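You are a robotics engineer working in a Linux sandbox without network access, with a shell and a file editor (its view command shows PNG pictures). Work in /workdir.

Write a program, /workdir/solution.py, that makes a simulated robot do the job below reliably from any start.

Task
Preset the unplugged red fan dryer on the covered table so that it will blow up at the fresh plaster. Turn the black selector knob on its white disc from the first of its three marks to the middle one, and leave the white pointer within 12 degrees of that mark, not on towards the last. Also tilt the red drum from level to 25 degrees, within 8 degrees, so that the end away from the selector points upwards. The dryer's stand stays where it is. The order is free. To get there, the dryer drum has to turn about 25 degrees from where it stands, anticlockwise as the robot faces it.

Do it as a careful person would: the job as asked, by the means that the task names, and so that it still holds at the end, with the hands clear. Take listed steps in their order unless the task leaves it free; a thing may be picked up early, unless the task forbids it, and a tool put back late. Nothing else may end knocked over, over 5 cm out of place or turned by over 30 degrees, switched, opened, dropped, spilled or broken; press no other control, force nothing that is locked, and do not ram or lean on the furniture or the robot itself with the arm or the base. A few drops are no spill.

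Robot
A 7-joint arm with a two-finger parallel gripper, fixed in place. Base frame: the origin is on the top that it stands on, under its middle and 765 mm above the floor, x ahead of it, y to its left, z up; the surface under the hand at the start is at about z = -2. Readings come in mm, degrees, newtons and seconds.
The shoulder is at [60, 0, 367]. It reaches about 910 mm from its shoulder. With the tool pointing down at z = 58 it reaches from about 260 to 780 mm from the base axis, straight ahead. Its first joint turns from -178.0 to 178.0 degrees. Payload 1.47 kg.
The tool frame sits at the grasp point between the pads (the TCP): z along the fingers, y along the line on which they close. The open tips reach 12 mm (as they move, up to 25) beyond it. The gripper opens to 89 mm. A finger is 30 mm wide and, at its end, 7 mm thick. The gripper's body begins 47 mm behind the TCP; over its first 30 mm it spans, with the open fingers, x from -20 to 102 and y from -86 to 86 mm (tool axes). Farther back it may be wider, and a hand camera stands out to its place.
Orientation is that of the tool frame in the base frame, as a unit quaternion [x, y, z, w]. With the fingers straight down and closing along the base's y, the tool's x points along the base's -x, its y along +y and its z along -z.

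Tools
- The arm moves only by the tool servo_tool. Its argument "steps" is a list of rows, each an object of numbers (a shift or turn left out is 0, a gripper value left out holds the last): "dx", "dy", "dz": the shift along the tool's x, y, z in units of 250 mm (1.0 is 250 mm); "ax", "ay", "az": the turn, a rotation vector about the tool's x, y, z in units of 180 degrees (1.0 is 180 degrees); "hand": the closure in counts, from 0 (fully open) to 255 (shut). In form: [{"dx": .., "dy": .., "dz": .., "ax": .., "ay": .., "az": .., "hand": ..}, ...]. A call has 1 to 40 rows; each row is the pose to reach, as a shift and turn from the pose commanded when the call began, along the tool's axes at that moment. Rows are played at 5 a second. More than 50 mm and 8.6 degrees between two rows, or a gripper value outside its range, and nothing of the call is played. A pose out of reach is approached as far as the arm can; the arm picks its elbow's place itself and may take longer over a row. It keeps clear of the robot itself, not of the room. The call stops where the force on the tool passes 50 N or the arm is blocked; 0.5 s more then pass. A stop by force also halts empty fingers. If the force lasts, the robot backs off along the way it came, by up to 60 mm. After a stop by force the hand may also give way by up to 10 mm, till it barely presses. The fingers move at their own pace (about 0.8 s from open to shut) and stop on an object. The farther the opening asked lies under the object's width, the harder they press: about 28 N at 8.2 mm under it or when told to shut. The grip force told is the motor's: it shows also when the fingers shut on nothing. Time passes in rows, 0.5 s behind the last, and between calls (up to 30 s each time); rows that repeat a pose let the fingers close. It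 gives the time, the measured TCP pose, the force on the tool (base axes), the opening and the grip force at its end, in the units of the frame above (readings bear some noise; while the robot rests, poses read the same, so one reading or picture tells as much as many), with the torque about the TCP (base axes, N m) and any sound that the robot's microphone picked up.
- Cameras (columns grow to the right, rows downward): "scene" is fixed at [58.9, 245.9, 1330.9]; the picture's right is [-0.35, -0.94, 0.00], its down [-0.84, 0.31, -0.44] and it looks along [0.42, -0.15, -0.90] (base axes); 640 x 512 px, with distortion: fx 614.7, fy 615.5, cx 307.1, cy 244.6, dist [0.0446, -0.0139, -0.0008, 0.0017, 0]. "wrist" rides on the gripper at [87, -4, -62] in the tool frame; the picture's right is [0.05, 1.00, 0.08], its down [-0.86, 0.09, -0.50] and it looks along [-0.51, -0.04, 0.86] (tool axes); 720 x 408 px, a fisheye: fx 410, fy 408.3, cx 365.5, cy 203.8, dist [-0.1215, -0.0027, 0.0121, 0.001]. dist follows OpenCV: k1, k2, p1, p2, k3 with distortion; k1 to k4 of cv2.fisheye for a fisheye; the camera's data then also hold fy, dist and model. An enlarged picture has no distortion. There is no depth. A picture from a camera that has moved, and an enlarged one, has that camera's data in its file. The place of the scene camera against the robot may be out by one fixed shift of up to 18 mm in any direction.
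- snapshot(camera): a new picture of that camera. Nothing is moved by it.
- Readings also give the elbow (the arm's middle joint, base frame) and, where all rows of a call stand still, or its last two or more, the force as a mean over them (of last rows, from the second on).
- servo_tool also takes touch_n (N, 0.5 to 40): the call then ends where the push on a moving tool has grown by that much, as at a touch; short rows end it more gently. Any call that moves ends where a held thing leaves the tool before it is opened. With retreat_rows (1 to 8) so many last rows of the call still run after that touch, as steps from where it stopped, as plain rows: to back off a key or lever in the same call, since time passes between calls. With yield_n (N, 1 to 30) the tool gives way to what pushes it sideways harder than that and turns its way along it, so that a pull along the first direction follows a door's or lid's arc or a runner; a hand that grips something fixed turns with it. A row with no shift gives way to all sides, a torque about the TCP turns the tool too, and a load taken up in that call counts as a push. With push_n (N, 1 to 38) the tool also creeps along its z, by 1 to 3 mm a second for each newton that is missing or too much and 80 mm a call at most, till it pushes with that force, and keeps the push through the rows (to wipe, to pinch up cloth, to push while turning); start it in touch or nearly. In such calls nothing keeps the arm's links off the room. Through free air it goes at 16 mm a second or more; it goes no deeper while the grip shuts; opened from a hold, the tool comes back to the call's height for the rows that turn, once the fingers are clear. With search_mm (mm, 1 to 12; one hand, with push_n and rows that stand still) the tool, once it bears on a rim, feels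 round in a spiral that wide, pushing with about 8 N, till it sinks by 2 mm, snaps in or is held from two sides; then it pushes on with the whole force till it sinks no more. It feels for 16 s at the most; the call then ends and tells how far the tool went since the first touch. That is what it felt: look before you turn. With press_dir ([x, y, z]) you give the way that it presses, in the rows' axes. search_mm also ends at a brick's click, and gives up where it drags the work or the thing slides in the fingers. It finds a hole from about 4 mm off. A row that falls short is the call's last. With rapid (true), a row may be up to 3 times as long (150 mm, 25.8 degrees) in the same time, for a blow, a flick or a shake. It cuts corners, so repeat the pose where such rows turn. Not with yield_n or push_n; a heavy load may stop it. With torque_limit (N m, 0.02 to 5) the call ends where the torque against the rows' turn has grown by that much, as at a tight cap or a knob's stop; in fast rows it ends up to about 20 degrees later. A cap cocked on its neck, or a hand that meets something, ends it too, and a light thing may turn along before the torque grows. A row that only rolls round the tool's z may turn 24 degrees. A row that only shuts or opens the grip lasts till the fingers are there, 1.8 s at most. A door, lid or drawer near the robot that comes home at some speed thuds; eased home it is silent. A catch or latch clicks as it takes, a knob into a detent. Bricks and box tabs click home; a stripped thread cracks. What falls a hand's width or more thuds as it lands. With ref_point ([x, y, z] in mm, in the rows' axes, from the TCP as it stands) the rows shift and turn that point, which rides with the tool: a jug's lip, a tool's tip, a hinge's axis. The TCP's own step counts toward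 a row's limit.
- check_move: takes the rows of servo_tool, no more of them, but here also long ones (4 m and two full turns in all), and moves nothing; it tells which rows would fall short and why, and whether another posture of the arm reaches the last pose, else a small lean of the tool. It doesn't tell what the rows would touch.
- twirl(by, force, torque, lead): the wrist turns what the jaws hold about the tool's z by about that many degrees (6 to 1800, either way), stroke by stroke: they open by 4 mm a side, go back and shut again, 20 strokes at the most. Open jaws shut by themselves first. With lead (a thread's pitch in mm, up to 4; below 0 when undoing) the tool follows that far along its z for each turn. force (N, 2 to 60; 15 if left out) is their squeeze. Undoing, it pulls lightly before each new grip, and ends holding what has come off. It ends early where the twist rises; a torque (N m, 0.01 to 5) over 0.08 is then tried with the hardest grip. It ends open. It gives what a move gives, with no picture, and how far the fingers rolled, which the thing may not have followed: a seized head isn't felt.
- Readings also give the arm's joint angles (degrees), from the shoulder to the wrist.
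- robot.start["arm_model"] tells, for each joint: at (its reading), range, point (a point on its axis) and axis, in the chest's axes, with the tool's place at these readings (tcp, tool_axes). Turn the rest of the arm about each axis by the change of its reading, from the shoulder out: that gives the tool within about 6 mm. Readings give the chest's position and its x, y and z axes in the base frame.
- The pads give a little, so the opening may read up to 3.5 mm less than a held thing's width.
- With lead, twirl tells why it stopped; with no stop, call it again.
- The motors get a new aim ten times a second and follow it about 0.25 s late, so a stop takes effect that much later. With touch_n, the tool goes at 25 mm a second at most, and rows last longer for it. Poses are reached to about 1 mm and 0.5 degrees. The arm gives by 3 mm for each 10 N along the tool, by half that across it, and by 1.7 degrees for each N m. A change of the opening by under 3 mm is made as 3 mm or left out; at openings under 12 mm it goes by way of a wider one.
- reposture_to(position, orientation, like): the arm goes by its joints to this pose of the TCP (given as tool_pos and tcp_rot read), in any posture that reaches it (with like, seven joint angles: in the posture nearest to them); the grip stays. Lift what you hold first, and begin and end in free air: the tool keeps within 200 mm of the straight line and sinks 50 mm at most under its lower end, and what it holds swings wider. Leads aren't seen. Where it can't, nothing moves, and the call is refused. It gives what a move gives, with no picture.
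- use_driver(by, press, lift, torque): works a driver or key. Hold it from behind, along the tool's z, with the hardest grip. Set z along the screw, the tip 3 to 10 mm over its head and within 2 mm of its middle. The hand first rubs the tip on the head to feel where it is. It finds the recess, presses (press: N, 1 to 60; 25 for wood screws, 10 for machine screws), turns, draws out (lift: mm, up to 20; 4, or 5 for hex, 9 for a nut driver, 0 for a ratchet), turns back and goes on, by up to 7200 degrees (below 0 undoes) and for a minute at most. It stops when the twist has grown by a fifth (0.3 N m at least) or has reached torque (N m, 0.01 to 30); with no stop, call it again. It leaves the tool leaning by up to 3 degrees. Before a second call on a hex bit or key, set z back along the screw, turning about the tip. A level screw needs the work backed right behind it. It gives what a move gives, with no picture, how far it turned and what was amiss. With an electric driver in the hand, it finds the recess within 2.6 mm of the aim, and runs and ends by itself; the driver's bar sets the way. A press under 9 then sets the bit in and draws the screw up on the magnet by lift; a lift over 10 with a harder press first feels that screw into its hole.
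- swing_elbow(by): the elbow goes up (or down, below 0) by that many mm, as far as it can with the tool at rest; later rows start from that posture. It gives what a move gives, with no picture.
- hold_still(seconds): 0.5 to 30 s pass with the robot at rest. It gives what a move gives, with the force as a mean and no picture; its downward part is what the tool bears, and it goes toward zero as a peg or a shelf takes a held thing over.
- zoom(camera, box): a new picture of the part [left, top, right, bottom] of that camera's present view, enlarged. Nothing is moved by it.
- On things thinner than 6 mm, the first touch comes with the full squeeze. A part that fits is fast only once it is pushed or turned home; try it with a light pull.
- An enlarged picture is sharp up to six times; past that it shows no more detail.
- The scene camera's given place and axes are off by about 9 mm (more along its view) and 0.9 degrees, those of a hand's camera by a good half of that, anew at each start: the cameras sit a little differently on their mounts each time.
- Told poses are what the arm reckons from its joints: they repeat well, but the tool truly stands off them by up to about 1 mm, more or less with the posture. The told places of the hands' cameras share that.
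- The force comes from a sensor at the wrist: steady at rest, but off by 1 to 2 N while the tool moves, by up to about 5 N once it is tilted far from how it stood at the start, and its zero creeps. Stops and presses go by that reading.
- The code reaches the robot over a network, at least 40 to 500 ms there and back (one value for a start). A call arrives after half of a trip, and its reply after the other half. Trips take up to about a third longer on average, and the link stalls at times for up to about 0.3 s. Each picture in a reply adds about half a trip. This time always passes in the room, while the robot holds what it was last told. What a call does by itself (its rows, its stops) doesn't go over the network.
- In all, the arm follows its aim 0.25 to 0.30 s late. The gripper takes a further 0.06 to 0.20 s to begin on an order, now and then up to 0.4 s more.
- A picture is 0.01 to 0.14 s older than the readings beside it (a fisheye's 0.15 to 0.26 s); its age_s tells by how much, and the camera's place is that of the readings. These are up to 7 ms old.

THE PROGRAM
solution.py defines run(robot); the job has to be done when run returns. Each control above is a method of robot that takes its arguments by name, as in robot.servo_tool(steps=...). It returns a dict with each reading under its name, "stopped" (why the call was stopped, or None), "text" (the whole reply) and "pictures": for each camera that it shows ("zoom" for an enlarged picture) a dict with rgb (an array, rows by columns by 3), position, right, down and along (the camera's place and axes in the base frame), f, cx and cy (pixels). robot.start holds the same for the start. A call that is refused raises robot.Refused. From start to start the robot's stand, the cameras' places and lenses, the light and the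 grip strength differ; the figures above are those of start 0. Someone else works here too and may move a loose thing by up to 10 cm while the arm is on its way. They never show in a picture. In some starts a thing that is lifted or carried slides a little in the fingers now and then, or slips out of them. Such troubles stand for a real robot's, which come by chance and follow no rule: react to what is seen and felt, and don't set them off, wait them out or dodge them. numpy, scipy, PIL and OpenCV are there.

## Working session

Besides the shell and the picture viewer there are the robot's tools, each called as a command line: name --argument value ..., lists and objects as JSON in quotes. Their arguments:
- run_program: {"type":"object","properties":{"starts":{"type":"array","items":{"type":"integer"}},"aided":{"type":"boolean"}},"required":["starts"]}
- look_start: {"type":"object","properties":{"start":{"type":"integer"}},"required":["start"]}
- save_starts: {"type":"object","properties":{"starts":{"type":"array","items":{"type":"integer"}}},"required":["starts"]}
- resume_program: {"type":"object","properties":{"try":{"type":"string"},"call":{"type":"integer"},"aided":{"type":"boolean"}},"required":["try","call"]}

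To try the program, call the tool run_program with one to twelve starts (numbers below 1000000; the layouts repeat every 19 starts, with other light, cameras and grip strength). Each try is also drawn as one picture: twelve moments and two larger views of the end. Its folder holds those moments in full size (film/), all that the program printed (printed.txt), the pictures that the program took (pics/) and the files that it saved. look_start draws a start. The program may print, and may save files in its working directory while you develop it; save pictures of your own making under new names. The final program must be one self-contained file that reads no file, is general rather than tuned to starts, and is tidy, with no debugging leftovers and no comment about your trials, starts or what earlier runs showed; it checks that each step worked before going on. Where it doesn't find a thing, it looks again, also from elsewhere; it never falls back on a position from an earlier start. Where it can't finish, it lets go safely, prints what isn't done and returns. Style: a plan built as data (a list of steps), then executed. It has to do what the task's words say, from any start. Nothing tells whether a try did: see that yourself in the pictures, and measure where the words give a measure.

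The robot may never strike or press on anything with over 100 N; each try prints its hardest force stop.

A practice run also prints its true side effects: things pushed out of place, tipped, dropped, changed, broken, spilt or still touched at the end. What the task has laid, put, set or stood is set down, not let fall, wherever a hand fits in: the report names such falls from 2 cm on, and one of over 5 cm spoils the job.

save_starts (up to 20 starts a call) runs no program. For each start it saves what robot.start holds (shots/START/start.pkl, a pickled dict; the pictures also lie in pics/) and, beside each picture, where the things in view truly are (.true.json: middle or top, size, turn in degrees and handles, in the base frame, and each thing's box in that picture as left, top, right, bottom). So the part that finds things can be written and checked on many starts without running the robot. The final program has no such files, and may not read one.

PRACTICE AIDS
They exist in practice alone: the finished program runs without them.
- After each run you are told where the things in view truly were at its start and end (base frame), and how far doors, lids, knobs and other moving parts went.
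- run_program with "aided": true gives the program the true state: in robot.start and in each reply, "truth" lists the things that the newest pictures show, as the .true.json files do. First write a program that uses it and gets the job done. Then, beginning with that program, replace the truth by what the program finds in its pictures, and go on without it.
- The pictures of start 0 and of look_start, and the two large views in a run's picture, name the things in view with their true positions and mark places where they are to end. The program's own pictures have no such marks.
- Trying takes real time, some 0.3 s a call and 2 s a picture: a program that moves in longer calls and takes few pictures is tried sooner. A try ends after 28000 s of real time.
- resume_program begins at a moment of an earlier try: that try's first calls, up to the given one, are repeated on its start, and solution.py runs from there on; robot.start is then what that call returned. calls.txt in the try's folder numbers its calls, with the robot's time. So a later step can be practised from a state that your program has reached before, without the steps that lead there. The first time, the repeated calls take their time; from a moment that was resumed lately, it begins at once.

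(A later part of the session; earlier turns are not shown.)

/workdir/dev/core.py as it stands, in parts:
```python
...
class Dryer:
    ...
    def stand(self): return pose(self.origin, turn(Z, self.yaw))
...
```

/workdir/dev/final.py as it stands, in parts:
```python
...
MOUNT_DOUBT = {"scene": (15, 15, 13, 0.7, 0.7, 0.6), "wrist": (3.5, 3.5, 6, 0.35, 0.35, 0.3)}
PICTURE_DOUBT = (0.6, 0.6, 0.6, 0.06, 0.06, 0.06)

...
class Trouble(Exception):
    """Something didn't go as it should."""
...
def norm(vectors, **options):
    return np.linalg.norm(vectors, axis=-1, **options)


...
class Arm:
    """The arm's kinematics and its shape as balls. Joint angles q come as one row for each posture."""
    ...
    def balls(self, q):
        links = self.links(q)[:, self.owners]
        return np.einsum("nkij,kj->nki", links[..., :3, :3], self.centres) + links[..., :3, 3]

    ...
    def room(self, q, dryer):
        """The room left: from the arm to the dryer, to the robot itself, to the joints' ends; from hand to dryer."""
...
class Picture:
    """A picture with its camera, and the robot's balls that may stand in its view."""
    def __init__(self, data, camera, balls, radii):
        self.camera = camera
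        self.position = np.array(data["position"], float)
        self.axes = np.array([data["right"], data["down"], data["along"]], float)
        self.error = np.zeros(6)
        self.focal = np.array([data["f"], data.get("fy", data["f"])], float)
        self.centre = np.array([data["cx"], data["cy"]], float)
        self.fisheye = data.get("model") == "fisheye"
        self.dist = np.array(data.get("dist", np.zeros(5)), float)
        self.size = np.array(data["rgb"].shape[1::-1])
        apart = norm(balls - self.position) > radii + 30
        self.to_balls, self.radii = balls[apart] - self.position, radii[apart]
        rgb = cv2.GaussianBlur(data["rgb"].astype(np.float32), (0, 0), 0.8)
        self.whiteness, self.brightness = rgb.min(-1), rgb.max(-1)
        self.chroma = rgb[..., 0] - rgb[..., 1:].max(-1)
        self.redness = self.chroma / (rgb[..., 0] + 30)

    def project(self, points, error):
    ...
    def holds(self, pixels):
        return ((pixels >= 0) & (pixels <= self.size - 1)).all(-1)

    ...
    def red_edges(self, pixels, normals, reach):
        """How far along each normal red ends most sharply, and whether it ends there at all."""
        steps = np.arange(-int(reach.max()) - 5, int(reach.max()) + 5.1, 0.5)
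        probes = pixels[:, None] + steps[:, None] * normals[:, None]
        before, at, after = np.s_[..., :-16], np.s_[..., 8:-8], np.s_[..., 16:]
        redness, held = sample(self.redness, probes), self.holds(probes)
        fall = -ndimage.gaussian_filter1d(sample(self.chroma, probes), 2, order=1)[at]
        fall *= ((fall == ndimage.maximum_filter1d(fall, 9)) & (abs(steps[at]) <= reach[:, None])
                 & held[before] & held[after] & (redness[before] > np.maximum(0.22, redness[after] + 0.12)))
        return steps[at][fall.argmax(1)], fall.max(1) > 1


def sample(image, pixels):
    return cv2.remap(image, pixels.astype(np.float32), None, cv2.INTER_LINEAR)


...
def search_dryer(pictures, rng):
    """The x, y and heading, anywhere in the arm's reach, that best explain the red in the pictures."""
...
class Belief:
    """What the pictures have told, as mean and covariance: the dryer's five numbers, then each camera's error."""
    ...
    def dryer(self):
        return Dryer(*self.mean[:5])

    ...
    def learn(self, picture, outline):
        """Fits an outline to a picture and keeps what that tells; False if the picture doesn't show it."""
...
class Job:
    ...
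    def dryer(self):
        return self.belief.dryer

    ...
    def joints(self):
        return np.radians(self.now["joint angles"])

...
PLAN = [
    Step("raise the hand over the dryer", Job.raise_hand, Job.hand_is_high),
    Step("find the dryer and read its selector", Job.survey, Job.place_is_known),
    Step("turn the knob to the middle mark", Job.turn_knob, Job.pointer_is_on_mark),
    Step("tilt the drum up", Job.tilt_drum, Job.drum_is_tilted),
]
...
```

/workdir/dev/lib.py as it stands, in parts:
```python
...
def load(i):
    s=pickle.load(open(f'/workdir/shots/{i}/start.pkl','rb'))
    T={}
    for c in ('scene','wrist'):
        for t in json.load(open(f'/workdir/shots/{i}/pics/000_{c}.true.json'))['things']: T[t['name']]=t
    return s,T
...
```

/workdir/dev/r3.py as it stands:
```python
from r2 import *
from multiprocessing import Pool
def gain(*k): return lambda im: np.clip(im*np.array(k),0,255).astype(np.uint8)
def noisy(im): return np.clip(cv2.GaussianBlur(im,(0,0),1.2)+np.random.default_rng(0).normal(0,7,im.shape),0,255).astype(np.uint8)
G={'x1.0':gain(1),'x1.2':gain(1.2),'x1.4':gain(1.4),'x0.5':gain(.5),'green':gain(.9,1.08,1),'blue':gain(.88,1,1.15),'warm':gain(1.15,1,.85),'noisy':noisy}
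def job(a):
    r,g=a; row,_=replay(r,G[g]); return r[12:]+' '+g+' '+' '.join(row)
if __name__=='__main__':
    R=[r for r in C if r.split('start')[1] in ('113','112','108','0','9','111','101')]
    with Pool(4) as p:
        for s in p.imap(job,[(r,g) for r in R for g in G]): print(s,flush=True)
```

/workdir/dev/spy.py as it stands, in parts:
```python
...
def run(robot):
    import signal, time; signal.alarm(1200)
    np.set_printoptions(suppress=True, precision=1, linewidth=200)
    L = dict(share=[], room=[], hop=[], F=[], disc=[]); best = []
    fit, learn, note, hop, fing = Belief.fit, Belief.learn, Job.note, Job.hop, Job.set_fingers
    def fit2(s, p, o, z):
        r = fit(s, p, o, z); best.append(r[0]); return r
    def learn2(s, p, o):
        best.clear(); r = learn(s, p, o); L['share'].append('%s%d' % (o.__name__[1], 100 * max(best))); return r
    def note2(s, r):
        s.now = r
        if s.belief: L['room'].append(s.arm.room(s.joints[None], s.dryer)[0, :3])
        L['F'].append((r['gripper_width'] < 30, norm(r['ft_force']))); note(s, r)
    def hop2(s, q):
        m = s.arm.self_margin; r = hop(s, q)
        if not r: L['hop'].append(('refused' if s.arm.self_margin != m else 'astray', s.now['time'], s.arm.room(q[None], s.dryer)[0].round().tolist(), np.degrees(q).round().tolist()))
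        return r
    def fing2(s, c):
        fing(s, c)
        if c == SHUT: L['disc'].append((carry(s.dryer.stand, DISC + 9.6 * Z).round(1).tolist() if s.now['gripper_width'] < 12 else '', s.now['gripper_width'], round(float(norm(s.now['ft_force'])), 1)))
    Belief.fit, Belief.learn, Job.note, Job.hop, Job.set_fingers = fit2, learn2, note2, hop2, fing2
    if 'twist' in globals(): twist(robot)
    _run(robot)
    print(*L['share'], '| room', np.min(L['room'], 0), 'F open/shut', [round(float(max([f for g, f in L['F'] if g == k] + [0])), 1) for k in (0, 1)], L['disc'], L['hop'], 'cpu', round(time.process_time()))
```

View /workdir/dev/a.png

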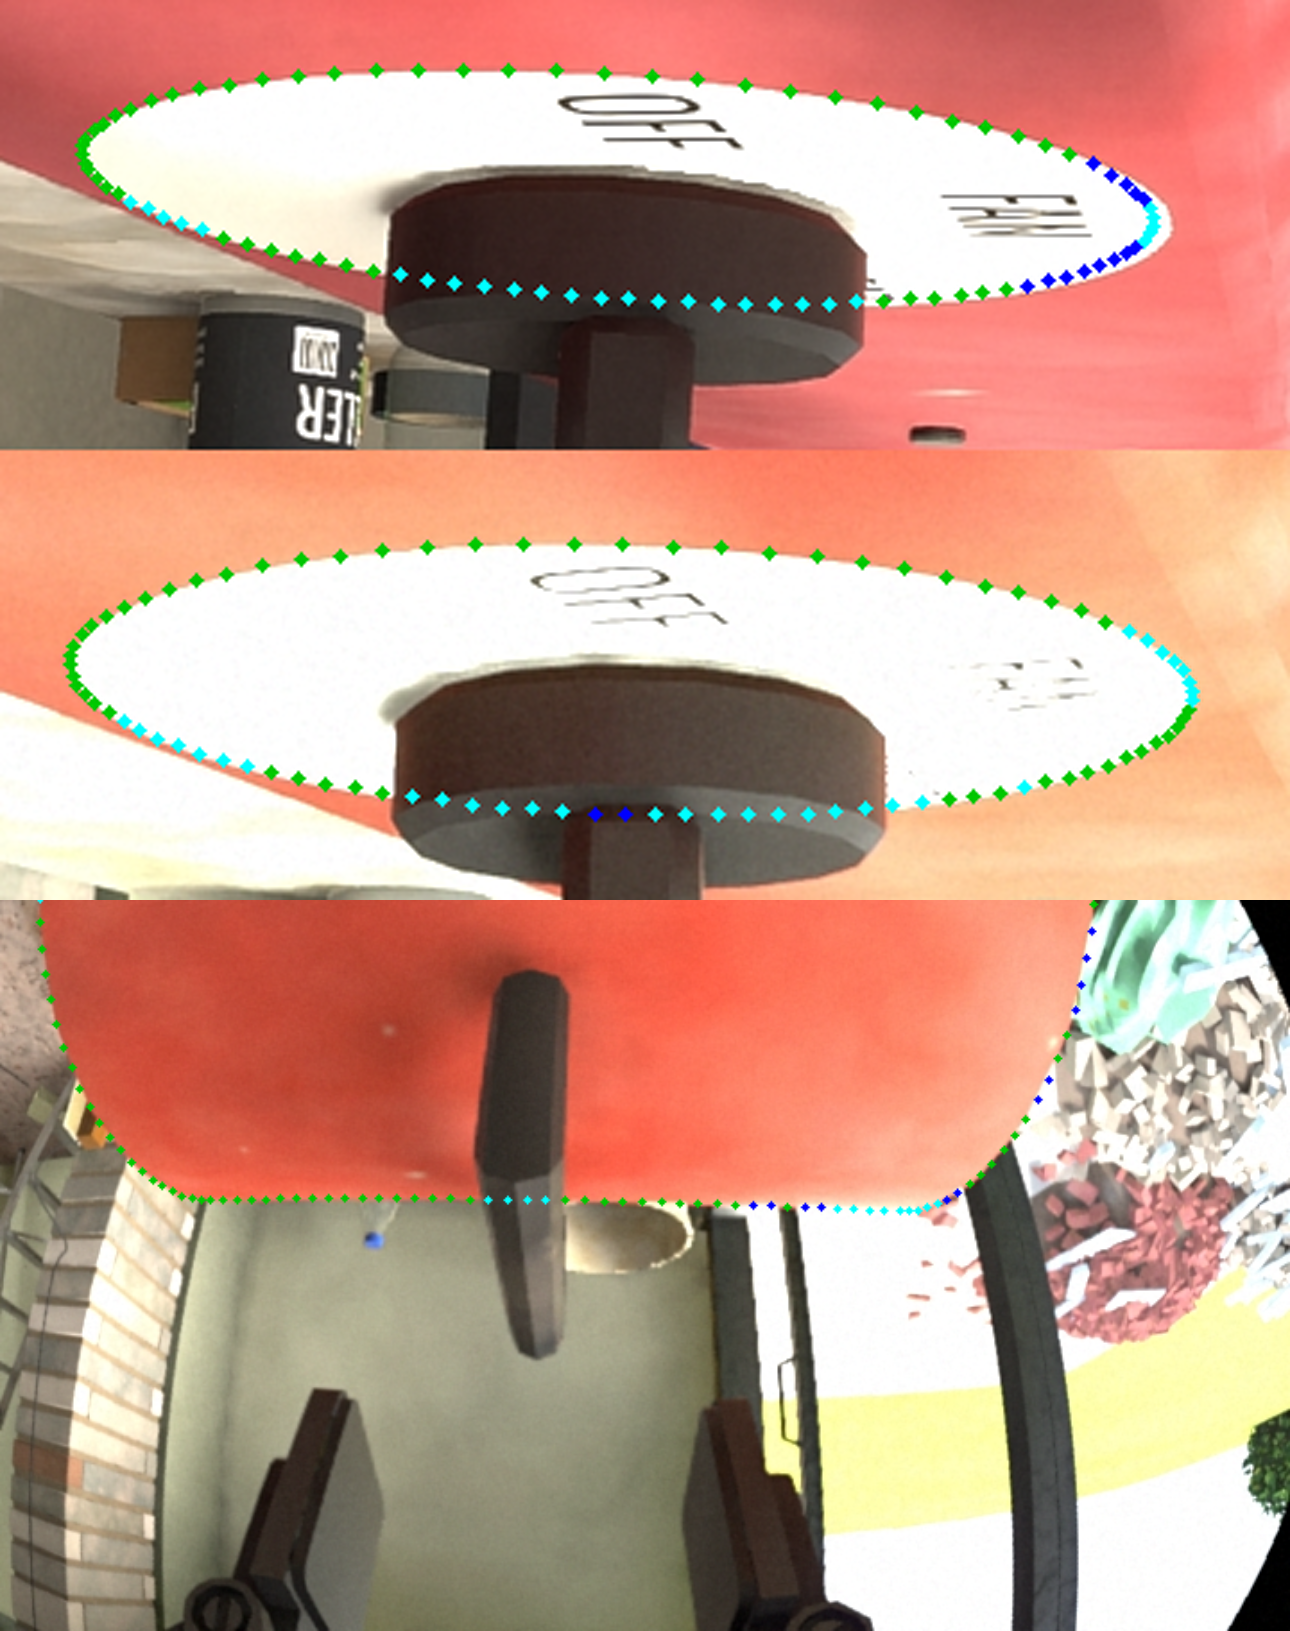

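```bash
cd /workdir/dev && cp final.py final_v1.py && python3 - <<'E'
s=open('final.py').read()
s=s.replace("PICTURE_DOUBT = (0.6, 0.6, 0.6, 0.06, 0.06, 0.06)","PICTURE_DOUBT = (0.6, 0.6, 1.5, 0.08, 0.08, 0.08)")
s=s.replace("""        self.chroma = rgb[..., 0] - rgb[..., 1:].max(-1)
        self.redness = self.chroma / (rgb[..., 0] + 30)
""","""        self.redness = (rgb[..., 0] - rgb[..., 1:].max(-1)) / (rgb[..., 0] + 30)
        # In glare red pales to orange, so edges are taken from this milder measure.
        self.chroma = rgb[..., 0] - rgb[..., 1:].mean(-1)
        self.warmth = self.chroma / (rgb[..., 0] + 30)
""")
s=s.replace("redness, held = sample(self.redness, probes), self.holds(probes)","warmth, held = sample(self.warmth, probes), self.holds(probes)")
s=s.replace("(redness[before] > np.maximum(0.22, redness[after] + 0.12))","(warmth[before] > np.maximum(0.16, warmth[after] + 0.1))")
open('final.py','w').write(s)
E
sed -i 's/Pool(4)/Pool(2)/' r3.py; OMP_NUM_THREADS=1 timeout 560 python3 r3.py; timeout 300 python3 r2.py
```

```text
start0 x1.0 drum 82 front 95 side 96 [90.6, 159.7] [376.7 263.6 133.8] close 82 [376.4 263.8 134.2] check 95 [90.7, 92.0] handle 90 tilted 90
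start0 x1.2 drum 80 front 95 side 96 [91.0, 159.7] [376.5 263.7 133.9] close 84 [376.3 263.8 134.5] check 95 [90.9, 91.9] handle 81 tilted 90
start0 x1.4 drum 80 front 95 side 96 [90.3, 159.7] [376.5 263.8 133.8] close 84 [376.3 263.9 134.6] check 95 [90.4, 92.1] handle 60 tilted 81
start0 x0.5 drum 82 front 95 side 96 [90.6, 159.8] [376.7 263.6 133.7] close 82 [376.4 263.8 134.3] check 95 [90.7, 92.0] handle 90 tilted 89
start0 green drum 81 front 95 side 96 [90.7, 159.8] [376.7 263.6 133.7] close 81 [376.4 263.8 134.3] check 95 [90.8, 91.9] handle 89 tilted 91
start0 blue drum 80 front 95 side 96 [90.6, 159.8] [376.7 263.7 133.7] close 78 [376.4 263.9 134.3] check 95 [90.9, 91.9] handle 85 tilted 90
start0 warm drum 80 front 95 side 96 [90.7, 159.8] [376.5 263.7 134. ] close 82 [376.3 263.8 134.2] check 95 [90.6, 92.1] handle 86 tilted 89
start0 noisy drum 82 front 95 side 96 [90.9, 159.9] [377.  263.6 133.8] close 83 [376.7 263.8 134.2] check 96 [90.5, 92.0] handle 90 tilted 89
start9 x1.0 drum 82 front 96 side 95 [90.3, 159.7] [311.8 428.7 124.4] close 84 [311.7 428.8 125.4] check 96 [90.2, 91.1] handle 86 tilted 87
start9 x1.2 drum 83 front 96 side 95 [90.4, 159.4] [311.7 428.4 124.4] close 84 [311.6 428.5 125.7] check 96 [90.2, 91.2] handle 87 tilted 86
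start9 x1.4 drum 86 front 96 side 95 [90.2, 159.7] [311.8 428.2 124.1] close 85 [311.6 428.4 125.8] check 96 [90.8, 91.1] handle 85 tilted 86
start9 x0.5 drum 82 front 95 side 95 [90.3, 159.5] [311.8 428.7 124.4] close 82 [311.7 428.8 125.5] check 96 [90.2, 91.1] handle 85 tilted 86
start9 green drum 82 front 96 side 95 [90.2, 159.4] [311.7 428.6 124.4] close 77 [311.6 428.7 125.5] check 96 [90.4, 91.1] handle 87 tilted 87
start9 blue drum 82 front 96 side 95 [90.3, 159.4] [311.8 428.5 124.3] close 76 [311.6 428.7 125.5] check 96 [90.4, 91.2] handle 85 tilted 86
start9 warm drum 70 front 95 side 95 [91.1, 159.8] [311.8 429.3 124.3] close 83 [311.7 429.4 125.1] check 96 [91.0, 91.8] handle 85 tilted 79
start9 noisy drum 81 front 95 side 95 [90.4, 159.2] [311.6 428.7 124.2] close 84 [311.5 428.8 125.5] check 96 [90.6, 90.6] handle 86 tilted 83
start101 x1.0 drum 84 front 95 side 95 [90.9, 160.2] [459.7 166.3 132.2] close 82 [459.5 166.6 132.2] check 95 [90.8, 91.8] handle 93 tilted 91
start101 x1.2 drum 84 front 95 side 95 [90.8, 160.3] [459.7 166.3 132.2] close 82 [459.5 166.6 132.2] check 95 [90.8, 91.7] handle 93 tilted 91
start101 x1.4 drum 84 front 95 side 95 [91.0, 160.0] [459.6 166.2 132.1] close 82 [459.3 166.4 132.3] check 95 [91.0, 91.8] handle 92 tilted 91
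start101 x0.5 drum 84 front 95 side 95 [90.8, 160.2] [459.7 166.3 132.2] close 82 [459.5 166.6 132.2] check 95 [90.8, 91.8] handle 93 tilted 91
start101 green drum 85 front 95 side 95 [91.1, 160.1] [459.7 166.3 132.2] close 77 [459.4 166.5 132.2] check 95 [91.1, 91.7] handle 93 tilted 91
start101 blue drum 85 front 95 side 95 [90.9, 160.0] [459.7 166.3 132.2] close 76 [459.4 166.5 132.2] check 95 [91.0, 91.7] handle 93 tilted 91
start101 warm drum 85 front 95 side 96 [90.9, 160.3] [459.8 166.6 132.3] close 82 [459.5 166.8 132.2] check 95 [91.0, 91.9] handle 92 tilted 90
start101 noisy drum 84 front 94 side 96 [91.0, 160.4] [459.8 166.4 132.2] close 81 [459.6 166.6 132.3] check 95 [91.2, 91.8] handle 93 tilted 86
start108 x1.0 drum 85 front 95 side 96 [90.6, 159.6] [ 338.4 -326.2  129.6] close 81 [ 338.6 -326.   126.3] check 95 [90.8, 91.6] handle 92 tilted 92
start108 x1.2 drum 85 front 95 side 96 [90.6, 159.6] [ 338.2 -326.   129.8] close 82 [ 338.4 -325.7  126.4] check 95 [90.9, 91.3] handle 85 tilted 92
start108 x1.4 drum 84 front 95 side 96 [90.5, 159.5] [ 338.4 -326.   130. ] close 82 [ 338.5 -325.7  126.5] check 95 [90.4, 91.2] handle 77 tilted 88
start108 x0.5 drum 85 front 95 side 96 [90.6, 159.6] [ 338.4 -326.2  129.7] close 81 [ 338.6 -326.   126.3] check 95 [90.8, 91.6] handle 92 tilted 92
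start108 green drum 85 front 95 side 96 [90.6, 159.6] [ 338.4 -326.1  129.7] close 82 [ 338.6 -325.9  126.2] check 95 [90.7, 91.2] handle 92 tilted 92
start108 blue drum 85 front 95 side 96 [90.6, 159.5] [ 338.4 -326.2  129.6] close 81 [ 338.6 -325.9  126.3] check 95 [90.7, 91.1] handle 89 tilted 92
start108 warm drum 85 front 95 side 96 [90.5, 159.8] [ 338.2 -326.1  129.9] close 81 [ 338.4 -325.9  126.2] check 95 [90.6, 91.6] handle 90 tilted 91
start108 noisy drum 85 front 95 side 96 [91.1, 159.8] [ 338.5 -326.4  129.8] close 82 [ 338.7 -326.2  126.2] check 96 [91.0, 91.8] handle 92 tilted 92
start111 x1.0 drum 84 front 95 side 96 [91.2, 159.7] [419.1 269.1 124.7] close 83 [418.7 269.2 124.9] check 95 [90.8, 91.8] handle 91 tilted 83
start111 x1.2 drum 83 front 95 side 96 [90.8, 159.7] [419.2 268.9 124.7] close 83 [418.7 269.1 124.9] check 95 [90.9, 91.8] handle 90 tilted 83
start111 x1.4 drum 80 front 95 side 96 [90.2, 159.7] [419.3 268.9 124.5] close 85 [418.8 269.2 125. ] check 95 [90.6, 91.8] handle 86 tilted 83
start111 x0.5 drum 83 front 95 side 96 [91.1, 159.7] [419.2 269.1 124.8] close 81 [418.8 269.2 124.9] check 95 [91.1, 91.9] handle 91 tilted 85
start111 green drum 84 front 95 side 96 [90.7, 159.5] [419.1 269.  124.7] close 77 [418.7 269.2 124.8] check 95 [90.5, 91.9] handle 90 tilted 84
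start111 blue drum 83 front 95 side 96 [90.7, 159.6] [419.1 269.  124.7] close 77 [418.7 269.2 124.8] check 95 [90.4, 91.8] handle 90 tilted 83
start111 warm drum 83 front 95 side 96 [90.7, 159.8] [419.1 269.  125. ] close 82 [418.8 269.1 125. ] check 94 [91.1, 91.8] handle 91 tilted 84
start111 noisy drum 83 front 93 side 96 [91.0, 159.7] [419.1 268.9 124.6] close 82 [418.7 269.2 124.7] check 92 [90.9, 91.9] handle 91 tilted 83
start112 x1.0 drum 85 front 95 side 95 [91.1, 159.7] [452.2 337.3 128.1] close 82 [451.6 338.1 128.3] check 95 [90.9, 91.8] handle 95 tilted 92
start112 x1.2 drum 81 front 95 side 95 [90.6, 159.6] [452.1 337.4 128. ] close 82 [451.4 338.2 128.3] check 95 [90.8, 91.9] handle 94 tilted 92
start112 x1.4 drum 76 front 95 side 95 [90.4, 159.8] [452.3 337.7 128.2] close 81 [451.6 338.4 128.2] check 95 [90.6, 91.8] handle 92 tilted 92
start112 x0.5 drum 85 front 95 side 95 [91.1, 159.7] [452.2 337.3 128.2] close 82 [451.6 338.  128.2] check 95 [91.0, 91.8] handle 95 tilted 92
start112 green drum 84 front 95 side 95 [90.7, 159.6] [452.3 337.4 128.3] close 75 [451.6 338.1 128.2] check 95 [90.6, 91.9] handle 95 tilted 92
start112 blue drum 84 front 95 side 95 [90.6, 159.6] [452.3 337.3 128.1] close 75 [451.6 338.1 128.2] check 95 [90.6, 91.8] handle 94 tilted 92
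start112 warm drum 82 front 95 side 96 [91.2, 159.7] [452.  337.2 127.9] close 82 [451.4 338.  128.6] check 95 [91.2, 91.6] handle 94 tilted 92
start112 noisy drum 84 front 94 side 96 [91.2, 159.6] [452.2 337.3 128.3] close 82 [451.6 338.  128.1] check 95 [91.2, 91.9] handle 95 tilted 91
start113 x1.0 drum 78 front 95 side 95 [90.3, 159.7] [388.2 288.1 129.8] close 77 [388.1 288.1 129.3] check 96 [90.3, 91.1] handle 70 tilted 90
start113 x1.2 drum 72 front 95 side 95 [90.9, 159.9] [388.4 288.4 129.8] close 74 [388.3 288.4 129.2] check 96 [90.9, 91.6] handle 58 tilted 75
start113 x1.4 drum 66 front 95 side 96 [91.2, 160.1] [389.  288.9 129.4] close 31 [389.  288.9 129.4] check 96 [91.0, 92.0] handle 48 tilted 65
start113 x0.5 drum 77 front 95 side 95 [90.3, 159.7] [388.1 288.1 129.8] close 76 [388.  288.1 129.3] check 96 [90.3, 91.0] handle 73 tilted 92
start113 green drum 76 front 95 side 95 [90.4, 159.6] [388.2 288.2 129.8] close 74 [388.1 288.2 129.3] check 96 [90.1, 91.0] handle 68 tilted 81
start113 blue drum 74 front 95 side 95 [90.6, 159.6] [388.2 288.3 129.7] close 68 [388.1 288.3 129.2] check 96 [90.2, 91.1] handle 58 tilted 77
start113 warm drum 75 front 95 side 95 [90.7, 159.7] [388.1 288.1 130.1] close 77 [388.1 288.1 129.3] check 96 [90.6, 91.3] handle 67 tilted 91
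start113 noisy drum 76 front 95 side 95 [90.4, 159.6] [388.1 288.2 129.9] close 81 [388.  288.2 129.2] check 96 [90.4, 91.0] handle 73 tilted 89
019_start0 drum 82 front 95 side 96 [90.6, 159.7] [376.7 263.6 133.8] close 82 [376.4 263.8 134.2] check 95 [90.7, 92.0] handle 90 tilted 90
019_start53 drum 83 front 95 side 95 [90.7, 159.5] [337.2 339.5 126.2] close 84 [337.  339.6 127. ] check 96 [90.7, 91.4] handle 92 tilted 89
019_start9 drum 82 front 96 side 95 [90.3, 159.7] [311.8 428.7 124.4] close 84 [311.7 428.8 125.4] check 96 [90.2, 91.1] handle 86 tilted 87
020_start100 drum 69 front 95 side 96 [90.4, 159.6] [396.7 266.3 122.3] close 82 [396.5 266.4 123.6] check 96 [90.5, 90.4] handle 92 tilted 89
020_start101 drum 84 front 95 side 95 [90.9, 160.2] [459.7 166.3 132.2] close 82 [459.5 166.6 132.2] check 95 [90.8, 91.8] handle 93 tilted 91
020_start102 drum 81 front 95 side 95 [90.9, 159.8] [548.1 -18.8 131.6] close 82 [548.2 -18.9 131. ] check 96 [90.9, 91.6] handle 94 tilted 92
020_start103 drum 80 front 96 side 95 [90.7, 159.5] [403.3 224.9 128.9] close 83 [403.2 224.8 127.8] check 96 [90.7, 91.7] handle 91 tilted 91
020_start104 drum 83 front 95 side 96 [90.7, 159.5] [313.2 430.6 126.6] close 82 [313.1 430.5 125.6] check 95 [90.6, 91.6] handle 91 tilted 90
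020_start95 drum 83 front 95 side 95 [91.2, 159.7] [378.2 265.7 129.5] close 82 [377.8 265.9 130.7] check 95 [91.2, 91.8] handle 92 tilted 91
020_start96 drum 78 front 95 side 96 [90.8, 160.1] [462.1 -97.9 129.8] close 81 [462.  -97.6 131. ] check 95 [90.9, 92.1] handle 92 tilted 87
020_start97 drum 80 front 95 side 95 [90.3, 159.6] [394.  294.4 123.5] close 83 [393.8 294.6 126.2] check 96 [90.3, 90.3] handle 88 tilted 88
020_start98 drum 81 front 95 side 95 [91.0, 159.7] [407.  357.8 125.5] close 82 [406.9 357.7 125.3] check 96 [91.1, 91.4] handle 89 tilted 90
020_start99 drum 87 front 95 side 95 [90.7, 159.7] [383.4 410.5 137.4] close 82 [383.  410.7 134.3] check 95 [90.5, 90.9] handle 92 tilted 95
021_start105 drum 76 front 95 side 95 [90.3, 159.6] [ 459.4 -104.9  127.1] close 83 [ 459.3 -104.9  128.9] check 96 [90.3, 90.8] handle 94 tilted 90
021_start106 drum 86 front 95 side 95 [90.6, 159.7] [523.8  27.1 131.6] close 82 [523.8  27.4 130. ] check 95 [90.7, 91.7] handle 93 tilted 93
021_start107 drum 83 front 95 side 95 [90.9, 159.9] [393.8 296.9 130.1] close 82 [393.6 296.9 128.9] check 95 [90.9, 91.5] handle 94 tilted 91
021_start108 drum 85 front 95 side 96 [90.6, 159.6] [ 338.4 -326.2  129.6] close 81 [ 338.6 -326.   126.3] check 95 [90.8, 91.6] handle 92 tilted 92
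021_start109 drum 85 front 95 side 95 [90.5, 159.7] [551.1 -40.9 129.9] close 82 [551.  -40.6 128. ] check 95 [90.5, 91.4] handle 92 tilted 87
021_start110 drum 83 front 95 side 96 [91.1, 159.7] [338.8 338.  125.4] close 81 [338.3 338.4 127.4] check 95 [90.3, 91.7] handle 90 tilted 88
021_start111 drum 84 front 95 side 96 [91.2, 159.7] [419.1 269.1 124.7] close 83 [418.7 269.2 124.9] check 95 [90.8, 91.8] handle 91 tilted 83
021_start112 drum 85 front 95 side 95 [91.1, 159.7] [452.2 337.3 128.1] close 82 [451.6 338.1 128.3] check 95 [90.9, 91.8] handle 95 tilted 92
021_start113 drum 78 front 95 side 95 [90.3, 159.7] [388.2 288.1 129.8] close 77 [388.1 288.1 129.3] check 96 [90.3, 91.1] handle 70 tilted 90
```

```bash
cd /workdir/dev && cat lib.py | head -30; cat > r5.py <<'E'
from r2 import *
from multiprocessing import Pool
def job(k):
    S=pickle.load(open(f'../shots/{k}/start.pkl','rb')); rng=np.random.default_rng(0); arm=Arm(S,rng); b=arm.balls(np.radians(S['joint angles'])[None])[0]
    P=[Picture(S['pictures'][c],c,b,arm.radii) for c in ('scene','wrist')]
    B=Belief(*search_dryer(P,rng),0,rng); sh=[]
    for p in P: best.clear(); B.learn(p,drum_outline); sh.append(int(100*max(best)))
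    T=None
    for f in glob.glob(f'../shots/{k}/pics/*.true.json'):
        j=json.load(open(f)); j=j if isinstance(j,list) else j.get('things',j)
        for t in j:
            if t['name']=='dryer drum': T=np.array(t['middle'])
    return k,sh,(B.mean[:3]-T).round(1).tolist(),round(B.mean[4],1)
if __name__=='__main__':
    with Pool(2) as p:
        for s in p.imap(job,range(76)): print(*s,end=' | ',flush=True)
E
OMP_NUM_THREADS=1 timeout 560 python3 r5.py
```

```text
import pickle, json, numpy as np, cv2
from scipy.spatial.transform import Rotation as Rot
np.set_printoptions(suppress=True,precision=2,linewidth=200)
def axes(p): return np.array([p['right'],p['down'],p['along']],float)
def project(p,P):
    c=(np.asarray(P,float)-p['position'])@axes(p).T
    x,y=c[...,0]/c[...,2],c[...,1]/c[...,2]
    d=p.get('dist'); m=p.get('model')
    if m=='fisheye':
        r=np.hypot(c[...,0],c[...,1])+1e-9; t=np.arctan2(r,c[...,2])
        td=t*(1+d[0]*t**2+d[1]*t**4+d[2]*t**6+d[3]*t**8)
        x,y=td*c[...,0]/r,td*c[...,1]/r
    elif d is not None:
        r2=x*x+y*y; k=1+d[0]*r2+d[1]*r2**2+d[4]*r2**3
        x,y=x*k+2*d[2]*x*y+d[3]*(r2+2*x*x), y*k+d[2]*(r2+2*y*y)+2*d[3]*x*y
    return np.stack([p['f']*x+p['cx'],p.get('fy',p['f'])*y+p['cy']],-1)
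def load(i):
    s=pickle.load(open(f'/workdir/shots/{i}/start.pkl','rb'))
    T={}
    for c in ('scene','wrist'):
        for t in json.load(open(f'/workdir/shots/{i}/pics/000_{c}.true.json'))['things']: T[t['name']]=t
    return s,T
def frame(T):
    o=np.array(T['dryer drum']['pivot'],float)
    a=T['dryer drum']['axis']; yaw=np.arctan2(-a[1],-a[0])
    if 'dryer dial' in T:
        d=np.array(T['dryer dial']['pivot'])-o
        y2=np.arctan2(d[1],d[0])-np.arctan2(110,-90)
        yaw=(yaw+y2)/2
    return o,yaw,Rot.from_euler('z',yaw).as_matrix()multiprocessing.pool.RemoteTraceback: 
"""
Traceback (most recent call last):
  File "/workdir/dev/r5.py", line 12, in job
    if t['name']=='dryer drum': T=np.array(t['middle'])
                                           ~^^^^^^^^^^
KeyError: 'middle'
"""

The above exception was the direct cause of the following exception:

Traceback (most recent call last):
  File "/workdir/dev/r5.py", line 16, in <module>
    for s in p.imap(job,range(76)): print(*s,end=' | ',flush=True)
             ~~~~~~^^^^^^^^^^^^^^^
KeyError: 'middle'
```

```bash
cd /workdir/dev && sed -i "s/t\['middle'\]/t['pivot']/" r5.py && OMP_NUM_THREADS=1 timeout 560 python3 r5.py
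```

```text
0 [96, 76] [3.1, 2.8, -7.9] 0.5 | 1 [98, 82] [0.1, -5.2, -4.2] 0.1 | 2 [96, 77] [-1.4, -5.3, -1.2] 0.9 | 3 [75, 63] [-3.5, -11.6, 7.2] 1.5 | 4 [80, 65] [-1.2, -1.1, 0.4] -0.1 | 5 [98, 81] [-5.4, -0.9, 4.1] 0.2 | 6 [98, 82] [0.9, -0.6, 2.7] -0.0 | 7 [84, 86] [-1.1, -6.4, -2.6] 0.2 | 8 [100, 81] [-0.7, -3.5, -0.4] 0.5 | 9 [96, 31] [-20.7, 22.8, 2.2] -0.4 | 10 [83, 85] [-0.3, 0.4, 2.2] 0.0 | 11 [94, 93] [8.0, -0.7, -6.6] 0.2 | 12 [83, 79] [-3.9, -5.6, -1.7] 0.6 | 13 [86, 53] [5.8, -5.4, -0.8] -0.5 | 14 [82, 84] [4.7, -2.5, -0.3] 0.2 | 15 [93, 80] [2.9, -2.6, 2.1] 0.2 | 16 [79, 76] [-0.8, 2.8, -2.8] 0.5 | 17 [96, 65] [-3.4, -2.2, -6.1] 0.6 | 18 [94, 80] [-2.5, 0.8, -2.2] 0.2 | 19 [81, 89] [0.5, 2.5, 0.0] -0.1 | 20 [79, 81] [5.7, 1.5, 0.7] 0.6 | 21 [96, 71] [4.9, -0.8, -2.2] 0.2 | 22 [96, 81] [-0.9, -5.1, -5.1] 0.8 | 23 [96, 57] [9.1, -1.7, -9.3] 0.0 | 24 [82, 75] [3.4, -2.7, -2.9] 0.4 | 25 [96, 82] [3.5, -5.6, -2.9] -0.1 | 26 [96, 78] [-1.6, -1.5, 3.8] 0.0 | 27 [96, 88] [-5.1, -5.5, 2.6] 0.7 | 28 [97, 75] [12.3, -4.1, -0.3] 0.0 | 29 [86, 80] [-7.9, 2.0, 1.1] -0.6 | 30 [95, 93] [-6.4, 1.7, -6.4] 0.4 | 31 [95, 83] [-5.9, -2.6, 2.5] 0.5 | 32 [81, 43] [2.1, -11.1, 6.3] 0.9 | 33 [97, 83] [1.7, -2.6, -1.0] -0.1 | 34 [78, 40] [14.2, 5.8, 0.1] 0.4 | 35 [88, 87] [12.7, 0.5, 1.3] 0.4 | 36 [85, 77] [-4.5, -2.5, -2.6] 0.6 | 37 [97, 81] [-5.9, -4.8, -2.7] 0.4 | 38 [96, 90] [-6.3, -0.6, -0.2] 0.1 | 39 [95, 60] [0.8, 3.8, -6.9] -0.1 | 40 [77, 70] [-6.1, 2.6, 1.7] 0.2 | 41 [95, 81] [-2.0, -0.4, -2.2] 0.4 | 42 [95, 51] [-5.1, -5.8, 2.6] 0.7 | 43 [92, 72] [0.5, 2.5, -3.0] -0.2 | 44 [88, 92] [-2.1, 5.9, 3.4] 0.2 | 45 [95, 80] [1.3, -0.7, -2.6] 0.1 | 46 [92, 83] [6.2, 3.2, -6.1] -0.0 | 47 [89, 80] [0.3, -0.1, -2.7] 0.2 | 48 [82, 76] [-1.6, -5.2, -1.7] 0.2 | 49 [86, 93] [-0.4, 6.1,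 1.6] -0.2 | 50 [96, 88] [4.7, 4.1, -6.5] -0.3 | 51 [91, 52] [-3.0, -0.1, 6.2] 0.1 | 52 [79, 83] [-8.7, 1.1, 0.3] -0.2 | 53 [91, 31] [7.7, 31.6, 2.6] -0.2 | 54 [93, 82] [-5.7, 6.9, 1.9] 0.2 | 55 [94, 71] [5.0, -1.5, -1.3] 0.2 | 56 [90, 87] [4.3, -1.7, -2.0] -0.2 | 57 [88, 82] [4.7, 0.2, 0.6] -0.2 | 58 [89, 61] [-3.0, -6.4, 0.4] 0.3 | 59 [99, 68] [-6.9, 8.3, 4.2] 0.1 | 60 [96, 63] [1.6, 1.5, -4.0] 0.1 | 61 [83, 73] [1.6, -6.1, -3.2] 0.3 | 62 [86, 80] [-3.5, -3.0, 1.6] 0.3 | 63 [89, 93] [-2.9, 5.2, -1.0] 0.2 | 64 [81, 85] [-0.5, -5.2, -2.9] 0.3 | 65 [99, 82] [5.7, -3.9, -4.1] 0.5 | 66 [96, 57] [2.2, -6.4, 4.2] -0.1 | 67 [88, 78] [3.7, 0.2, 3.2] -0.3 | 68 [85, 92] [-2.1, 5.0, 0.2] 0.1 | 69 [82, 81] [-2.2, -3.5, 2.6] 0.5 | 70 [96, 52] [-4.1, 8.4, 2.2] -0.1 | 71 [97, 83] [-2.0, -1.6, 0.0] 0.1 | 72 [96, 40] [19.1, 7.7, -0.8] 0.5 | 73 [86, 83] [-2.4, 6.5, 0.6] 0.1 | 74 [82, 71] [4.8, -2.4, -1.6] 0.6 | 75 [98, 82] [-4.4, -1.0, 2.2] 0.3 | 
```

```bash
cd /workdir/dev && cat > mk.py <<'E'
import pickle,sys
cases=dict(a.split('=') for a in sys.argv[1:])
keys={tuple(round(float(v),1) for v in pickle.load(open(f'../shots/{k}/start.pkl','rb'))['pictures']['scene']['position']):c for k,c in cases.items()}
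open('../solution.py','w').write(open('final.py').read()+open('spy.py').read()+'\nCASES=%r\n'%keys+open('twist.py').read())
E
cat > twist.py <<'E'
def twist(robot):
    case = CASES.get(tuple(round(float(v), 1) for v in robot.start['pictures']['scene']['position']), '')
    print('CASE', case); n = {}
    def once(cls, name, fn, when=(1,)):
        old = getattr(cls, name); key = object()
        def new(s, *a, **k):
            n[key] = n.get(key, 0) + 1
            return fn(old, s, *a, **k) if n[key] in when else old(s, *a, **k)
        setattr(cls, name, new)
        for i, st in enumerate(PLAN):
            if st.action is old: PLAN[i] = st._replace(action=new)
    def knob_to(d):
        def f(old, s):
            m = s.mark; s.mark = m + d; old(s); s.mark = m
        once(Job, 'turn_knob', f)
    def drum_to(t):
        def f(old, s):
            globals()['TILT_GOAL'] = t
            try: old(s)
            finally: globals()['TILT_GOAL'] = 25.0
        once(Job, 'tilt_drum', f)
    def moved(step, d, yaw=0):
        def f(old, s):
            s.belief.mean[:3] -= s.dryer.stand[:3, :3] @ d; s.belief.mean[3] -= yaw; old(s)
        once(Job, step, f)
    for c in case.split(','):
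        if c == 'short': knob_to(28); drum_to(14.0)
        if c == 'over': knob_to(-16); drum_to(33.0)
        if c == 'grip':
            def f(old, s, w): raise Trouble('injected wrong grip')
            once(Job, 'check_grip', f, (1, 3))
        if c == 'blind': once(Job, 'search', lambda old, s: False, (1, 2, 3))
        if c == 'never': once(Job, 'search', lambda old, s: False, range(100))
        if c == 'nodisc': once(Job, 'look_at_disc', lambda old, s: None, range(100))
        if c == 'spare':
            once(Job, 'look_at_selector', lambda old, s: False, (1, 3)); once(Job, 'look_at_disc', lambda old, s: None, (1,)); once(Job, 'look_at_drum', lambda old, s: False, (1, 2, 5))
        if c == 'away': moved('turn_knob', (80, -40, 0), 5); moved('tilt_drum', (60, 60, 0), -5)
        if c == 'aside': moved('turn_knob', (0, -90, 0)); moved('tilt_drum', (20, -30, 0))
        if c == 'nudge': moved('turn_knob', (8, 12, 0)); moved('tilt_drum', (10, 12, 0))
E
python3 mk.py 1=short 2=over 5=grip 6=blind 8=spare 11=away 12=aside 14=nudge && python3 -c "
import ast;ast.parse(open('/workdir/solution.py').read())"
```

```text
(no output)
```

run_program --starts '[1,2,5,6,8,11,12,14]'

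```text
start 1: the program ran to its end; ended at 122 s after 79 calls; force stops 0; side effects: none; picture: runs/022_start1/film.png
truly, at the start (base frame, mm): dryer dial middle [462.0, -98.0, 132.0], turned to 0.0 degrees (shut 0.0, open 140.0); dryer drum middle [437.0, -237.0, 417.0], turned to 0.0 degrees (shut 0.0, open 40.0)
truly, at the end (base frame, mm): dryer dial middle [462.0, -98.0, 132.0], turned to 68.9 degrees (shut 0.0, open 140.0); dryer drum middle [437.0, -237.0, 417.0], turned to 24.5 degrees (shut 0.0, open 40.0); dryer fan middle [444.0, -232.0, 413.0], turned to -0.0 degrees (shut 0.0, open 360.0)
truly, parts that move: dryer dial turns from 0 (shut) to 140 (open) degrees: 0 at the start, 0 to 68.9 on the way, 68.9 at the end; dryer drum turns from 0 (shut) to 40 (open) degrees: 0 at the start, 0 to 24.5 on the way, 24.5 at the end; dryer fan turns from 0 (shut) to 360 (open) degrees: -0 at the start, -0 to -0 on the way, -0 at the end
CASE short
The pointer is 28.1 degrees from the middle mark.
The pointer is 0.9 degrees from the middle mark.
The drum is tilted by 13.5 degrees.
The drum is tilted by 24.5 degrees.
Done: the selector is on its middle mark, the drum is tilted up and the hand is clear.
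r95 r84 r90 i95 i95 i80 i96 i75 i95 r95 r87 r94 r93 | room [37.5 42.6 45. ] F open/shut [1.1, 8.2] [([460.7, -98.1, 131.2], 8.7, 2.4), ([460.9, -98.0, 130.9], 8.7, 3.2), ('', 15.7, 3.2), ('', 15.7, 2.7)] [] cpu 9

start 2: the program ran to its end; ended at 155 s after 87 calls; force stops 0; side effects: none; picture: runs/022_start2/film.png
truly, at the start (base frame, mm): dryer dial middle [393.0, 295.0, 128.0], turned to 0.0 degrees (shut 0.0, open 140.0); dryer drum middle [496.0, 197.0, 413.0], turned to 0.0 degrees (shut 0.0, open 40.0)
truly, at the end (base frame, mm): dryer dial middle [393.0, 295.0, 128.0], turned to 69.9 degrees (shut 0.0, open 140.0); dryer drum middle [496.0, 197.0, 413.0], turned to 25.0 degrees (shut 0.0, open 40.0)
truly, parts that move: dryer dial turns from 0 (shut) to 140 (open) degrees: 0 at the start, 0 to 84.8 on the way, 69.9 at the end; dryer drum turns from 0 (shut) to 40 (open) degrees: 0 at the start, 0 to 32.5 on the way, 25 at the end; dryer fan turns from 0 (shut) to 360 (open) degrees: -0 at the start, -0 to -0 on the way, 0 at the end
CASE over
The pointer is 14.6 degrees from the middle mark.
The pointer is 0.4 degrees from the middle mark.
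The drum is tilted by 32.8 degrees.
The drum is tilted by 25.2 degrees.
Done: the selector is on its middle mark, the drum is tilted up and the hand is clear.
r96 r88 r88 i95 i95 i82 i96 i78 i96 r92 r86 r95 r89 | room [28.3 34.5 49. ] F open/shut [0.9, 8.8] [([393.5, 294.7, 127.3], 8.8, 1.4), ([393.6, 294.6, 127.4], 9.2, 0.4), ('', 15.6, 0.4), ('', 15.6, 0.8)] [('astray', 31.2, [125.0, 69.0, 131.0, 84.0], [17.0, -1.0, 57.0, 120.0, -35.0, 63.0, -47.0])] cpu 11

start 5: the program ran to its end; ended at 147 s after 75 calls; force stops 0; side effects: none; picture: runs/022_start5/film.png
truly, at the start (base frame, mm): dryer dial middle [396.0, 267.0, 126.0], turned to 0.0 degrees (shut 0.0, open 140.0); dryer drum middle [482.0, 154.0, 411.0], turned to 0.0 degrees (shut 0.0, open 40.0)
truly, at the end (base frame, mm): dryer dial middle [396.0, 267.0, 126.0], turned to 69.8 degrees (shut 0.0, open 140.0); dryer drum middle [482.0, 154.0, 411.0], turned to 24.4 degrees (shut 0.0, open 40.0)
truly, parts that move: dryer dial turns from 0 (shut) to 140 (open) degrees: 0 at the start, 0 to 69.8 on the way, 69.8 at the end; dryer drum turns from 0 (shut) to 40 (open) degrees: 0 at the start, 0 to 24.4 on the way, 24.4 at the end; dryer fan turns from 0 (shut) to 360 (open) degrees: -0 at the start, -0 to -0 on the way, -0 at the end
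CASE grip
While trying to turn the knob to the middle mark: injected wrong grip.
The pointer is 0.4 degrees from the middle mark.
While trying to tilt the drum up: injected wrong grip.
The drum is tilted by 24.5 degrees.
Done: the selector is on its middle mark, the drum is tilted up and the hand is clear.
r95 r86 r91 i95 i96 i82 i82 i95 r87 r87 r90 | room [24.7 41.5 51.2] F open/shut [1.2, 8.6] [([395.8, 265.3, 126.0], 9.2, 2.6), ([395.7, 265.4, 125.8], 9.2, 2.8), ('', 15.5, 2.6), ('', 15.5, 3.8)] [] cpu 10

start 6: the program ran to its end; ended at 99 s after 58 calls; force stops 0; side effects: none; picture: runs/022_start6/film.png
truly, at the start (base frame, mm): dryer dial middle [458.0, 166.0, 133.0], turned to 0.0 degrees (shut 0.0, open 140.0); dryer drum middle [537.0, 47.0, 418.0], turned to 0.0 degrees (shut 0.0, open 40.0)
truly, at the end (base frame, mm): dryer dial middle [458.0, 166.0, 133.0], turned to 69.3 degrees (shut 0.0, open 140.0); dryer drum middle [537.0, 47.0, 418.0], turned to 24.7 degrees (shut 0.0, open 40.0)
truly, parts that move: dryer dial turns from 0 (shut) to 140 (open) degrees: 0 at the start, 0 to 69.3 on the way, 69.3 at the end; dryer drum turns from 0 (shut) to 40 (open) degrees: 0 at the start, 0 to 24.7 on the way, 24.7 at the end; dryer fan turns from 0 (shut) to 360 (open) degrees: -0 at the start, -0 to -0 on the way, 0 at the end
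CASE blind
The pointer is 0.2 degrees from the middle mark.
The drum is tilted by 24.7 degrees.
Done: the selector is on its middle mark, the drum is tilted up and the hand is clear.
r95 r88 r90 i96 i95 i77 i96 r86 r87 | room [25.5 55.2 15.8] F open/shut [3.1, 11.8] [([458.1, 164.8, 133.0], 8.9, 2.7), ('', 15.5, 3.0)] [] cpu 7

start 8: the program ran to its end; ended at 129 s after 76 calls; force stops 0; side effects: none; picture: runs/022_start8/film.png
truly, at the start (base frame, mm): dryer dial middle [403.0, 225.0, 129.0], turned to 0.0 degrees (shut 0.0, open 140.0); dryer drum middle [486.0, 110.0, 414.0], turned to 0.0 degrees (shut 0.0, open 40.0)
truly, at the end (base frame, mm): dryer dial middle [403.0, 225.0, 129.0], turned to 69.2 degrees (shut 0.0, open 140.0); dryer drum middle [486.0, 111.0, 414.0], turned to 24.6 degrees (shut 0.0, open 40.0); dryer fan middle [487.0, 119.0, 410.0], turned to 0.0 degrees (shut 0.0, open 360.0)
truly, parts that move: dryer dial turns from 0 (shut) to 140 (open) degrees: 0 at the start, 0 to 69.2 on the way, 69.2 at the end; dryer drum turns from 0 (shut) to 40 (open) degrees: 0 at the start, 0 to 24.6 on the way, 24.6 at the end; dryer fan turns from 0 (shut) to 360 (open) degrees: -0 at the start, -0 to -0 on the way, 0 at the end
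CASE spare
The pointer is 0.9 degrees from the middle mark.
The drum is tilted by 24.4 degrees.
Done: the selector is on its middle mark, the drum is tilted up and the hand is clear.
r100 r94 r98 r98 r79 r95 i95 r96 i95 i77 r95 i95 r90 r91 r91 | room [25.5 41.1 54. ] F open/shut [3.4, 8.5] [([403.5, 224.2, 129.9], 8.8, 4.0), ('', 15.6, 1.7)] [] cpu 11

start 11: the program ran to its end; ended at 157 s after 98 calls; force stops 0; side effects: none; picture: runs/022_start11/film.png
truly, at the start (base frame, mm): dryer dial middle [525.0, 28.0, 129.0], turned to 0.0 degrees (shut 0.0, open 140.0); dryer drum middle [512.0, -114.0, 414.0], turned to 0.0 degrees (shut 0.0, open 40.0)
truly, at the end (base frame, mm): dryer dial middle [525.0, 28.0, 129.0], turned to 69.1 degrees (shut 0.0, open 140.0); dryer drum middle [512.0, -114.0, 414.0], turned to 24.7 degrees (shut 0.0, open 40.0)
truly, parts that move: dryer dial turns from 0 (shut) to 140 (open) degrees: 0 at the start, 0 to 69.1 on the way, 69.1 at the end; dryer drum turns from 0 (shut) to 40 (open) degrees: 0 at the start, 0 to 24.7 on the way, 24.7 at the end; dryer fan turns from 0 (shut) to 360 (open) degrees: -0 at the start, -0 to -0 on the way, -0 at the end
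CASE away
While trying to turn the knob to the middle mark: the selector isn't in front of the hand.
The pointer is 0.7 degrees from the middle mark.
While trying to tilt the drum up: the drum isn't in front of the hand.
The drum is tilted by 25.2 degrees.
Done: the selector is on its middle mark, the drum is tilted up and the hand is clear.
r94 r91 r90 i95 i95 i2 r96 r53 r91 i95 i96 i83 i95 r0 r95 r93 r91 r91 r88 | room [44.8 41.8 64.8] F open/shut [1.1, 11.4] [([524.6, 25.1, 127.9], 9.2, 0.7), ('', 15.6, 1.0)] [] cpu 17

start 12: the program ran to its end; ended at 168 s after 119 calls; force stops 0; side effects: none; picture: runs/022_start12/film.png
truly, at the start (base frame, mm): dryer dial middle [392.0, 294.0, 130.0], turned to 0.0 degrees (shut 0.0, open 140.0); dryer drum middle [478.0, 181.0, 416.0], turned to 0.0 degrees (shut 0.0, open 40.0)
truly, at the end (base frame, mm): dryer dial middle [392.0, 294.0, 130.0], turned to 68.6 degrees (shut 0.0, open 140.0); dryer drum middle [478.0, 181.0, 416.0], turned to 24.8 degrees (shut 0.0, open 40.0)
truly, parts that move: dryer dial turns from 0 (shut) to 140 (open) degrees: 0 at the start, 0 to 68.6 on the way, 68.6 at the end; dryer drum turns from 0 (shut) to 40 (open) degrees: 0 at the start, 0 to 24.8 on the way, 24.8 at the end; dryer fan turns from 0 (shut) to 360 (open) degrees: -0 at the start, -0 to -0 on the way, -0 at the end
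CASE aside
While trying to turn the knob to the middle mark: the selector isn't in front of the hand.
The pointer is 1.4 degrees from the middle mark.
While trying to tilt the drum up: the drum isn't in front of the hand.
The drum is tilted by 24.9 degrees.
Done: the selector is on its middle mark, the drum is tilted up and the hand is clear.
r83 r87 r90 i95 i95 i2 r83 r68 r91 i95 i95 i82 i95 r1 r84 r95 r89 r93 r90 | room [31.4 31.8 35.5] F open/shut [1.0, 8.0] [([392.3, 292.0, 129.2], 9.0, 2.8), ('', 15.7, 5.9)] [] cpu 18

start 14: the program ran to its end; ended at 136 s after 100 calls; force stops 0; side effects: none; picture: runs/022_start14/film.png
truly, at the start (base frame, mm): dryer dial middle [550.0, -40.0, 127.0], turned to 0.0 degrees (shut 0.0, open 140.0); dryer drum middle [531.0, -181.0, 412.0], turned to 0.0 degrees (shut 0.0, open 40.0)
truly, at the end (base frame, mm): dryer dial middle [550.0, -40.0, 127.0], turned to 69.3 degrees (shut 0.0, open 140.0); dryer drum middle [531.0, -181.0, 412.0], turned to 24.3 degrees (shut 0.0, open 40.0)
truly, parts that move: dryer dial turns from 0 (shut) to 140 (open) degrees: 0 at the start, 0 to 69.3 on the way, 69.3 at the end; dryer drum turns from 0 (shut) to 40 (open) degrees: 0 at the start, 0 to 24.3 on the way, 24.3 at the end; dryer fan turns from 0 (shut) to 360 (open) degrees: -0 at the start, -0 to -0 on the way, 0 at the end
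CASE nudge
While trying to turn the knob to the middle mark: the selector isn't in front of the hand.
The pointer is 1.1 degrees from the middle mark.
While trying to tilt the drum up: the drum isn't in front of the hand.
The drum is tilted by 24.6 degrees.
Done: the selector is on its middle mark, the drum is tilted up and the hand is clear.
r85 r90 r91 i95 i95 i7 r86 r53 r91 i95 i95 i84 i96 r3 r86 r94 r91 r96 r94 | room [49.6 44.1 69. ] F open/shut [1.0, 10.0] [([550.0, -41.2, 128.0], 8.8, 1.6), ('', 15.6, 1.3)] [] cpu 16
```

```bash
cd /workdir/dev && python3 - <<'E'
s=open('spy.py').read()
s=s.replace("np.degrees(q).round().tolist()))","np.degrees(q).round().tolist(), np.degrees(s.joints).round().tolist(), s.arm.room(s.joints[None], s.dryer)[0].round().tolist()))\n        a, b = s.arm.balls(np.array([q, s.joints])); L['dev'].append(int(norm(a - b).max())); L['free'].append(round(float(norm(s.now['ft_force'])), 1))")
s=s.replace("disc=[]);","disc=[], dev=[0], free=[0]);").replace("'cpu',","'dev', sorted(L['dev'])[-4:], 'free-air F', max(L['free']), 'cpu',").replace("np.min(L['room'], 0)","np.min(L['room'] or [0], 0)")
open('spy.py','w').write(s)
E
python3 mk.py 15=never 16=nodisc
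```

```text
(no output)
```

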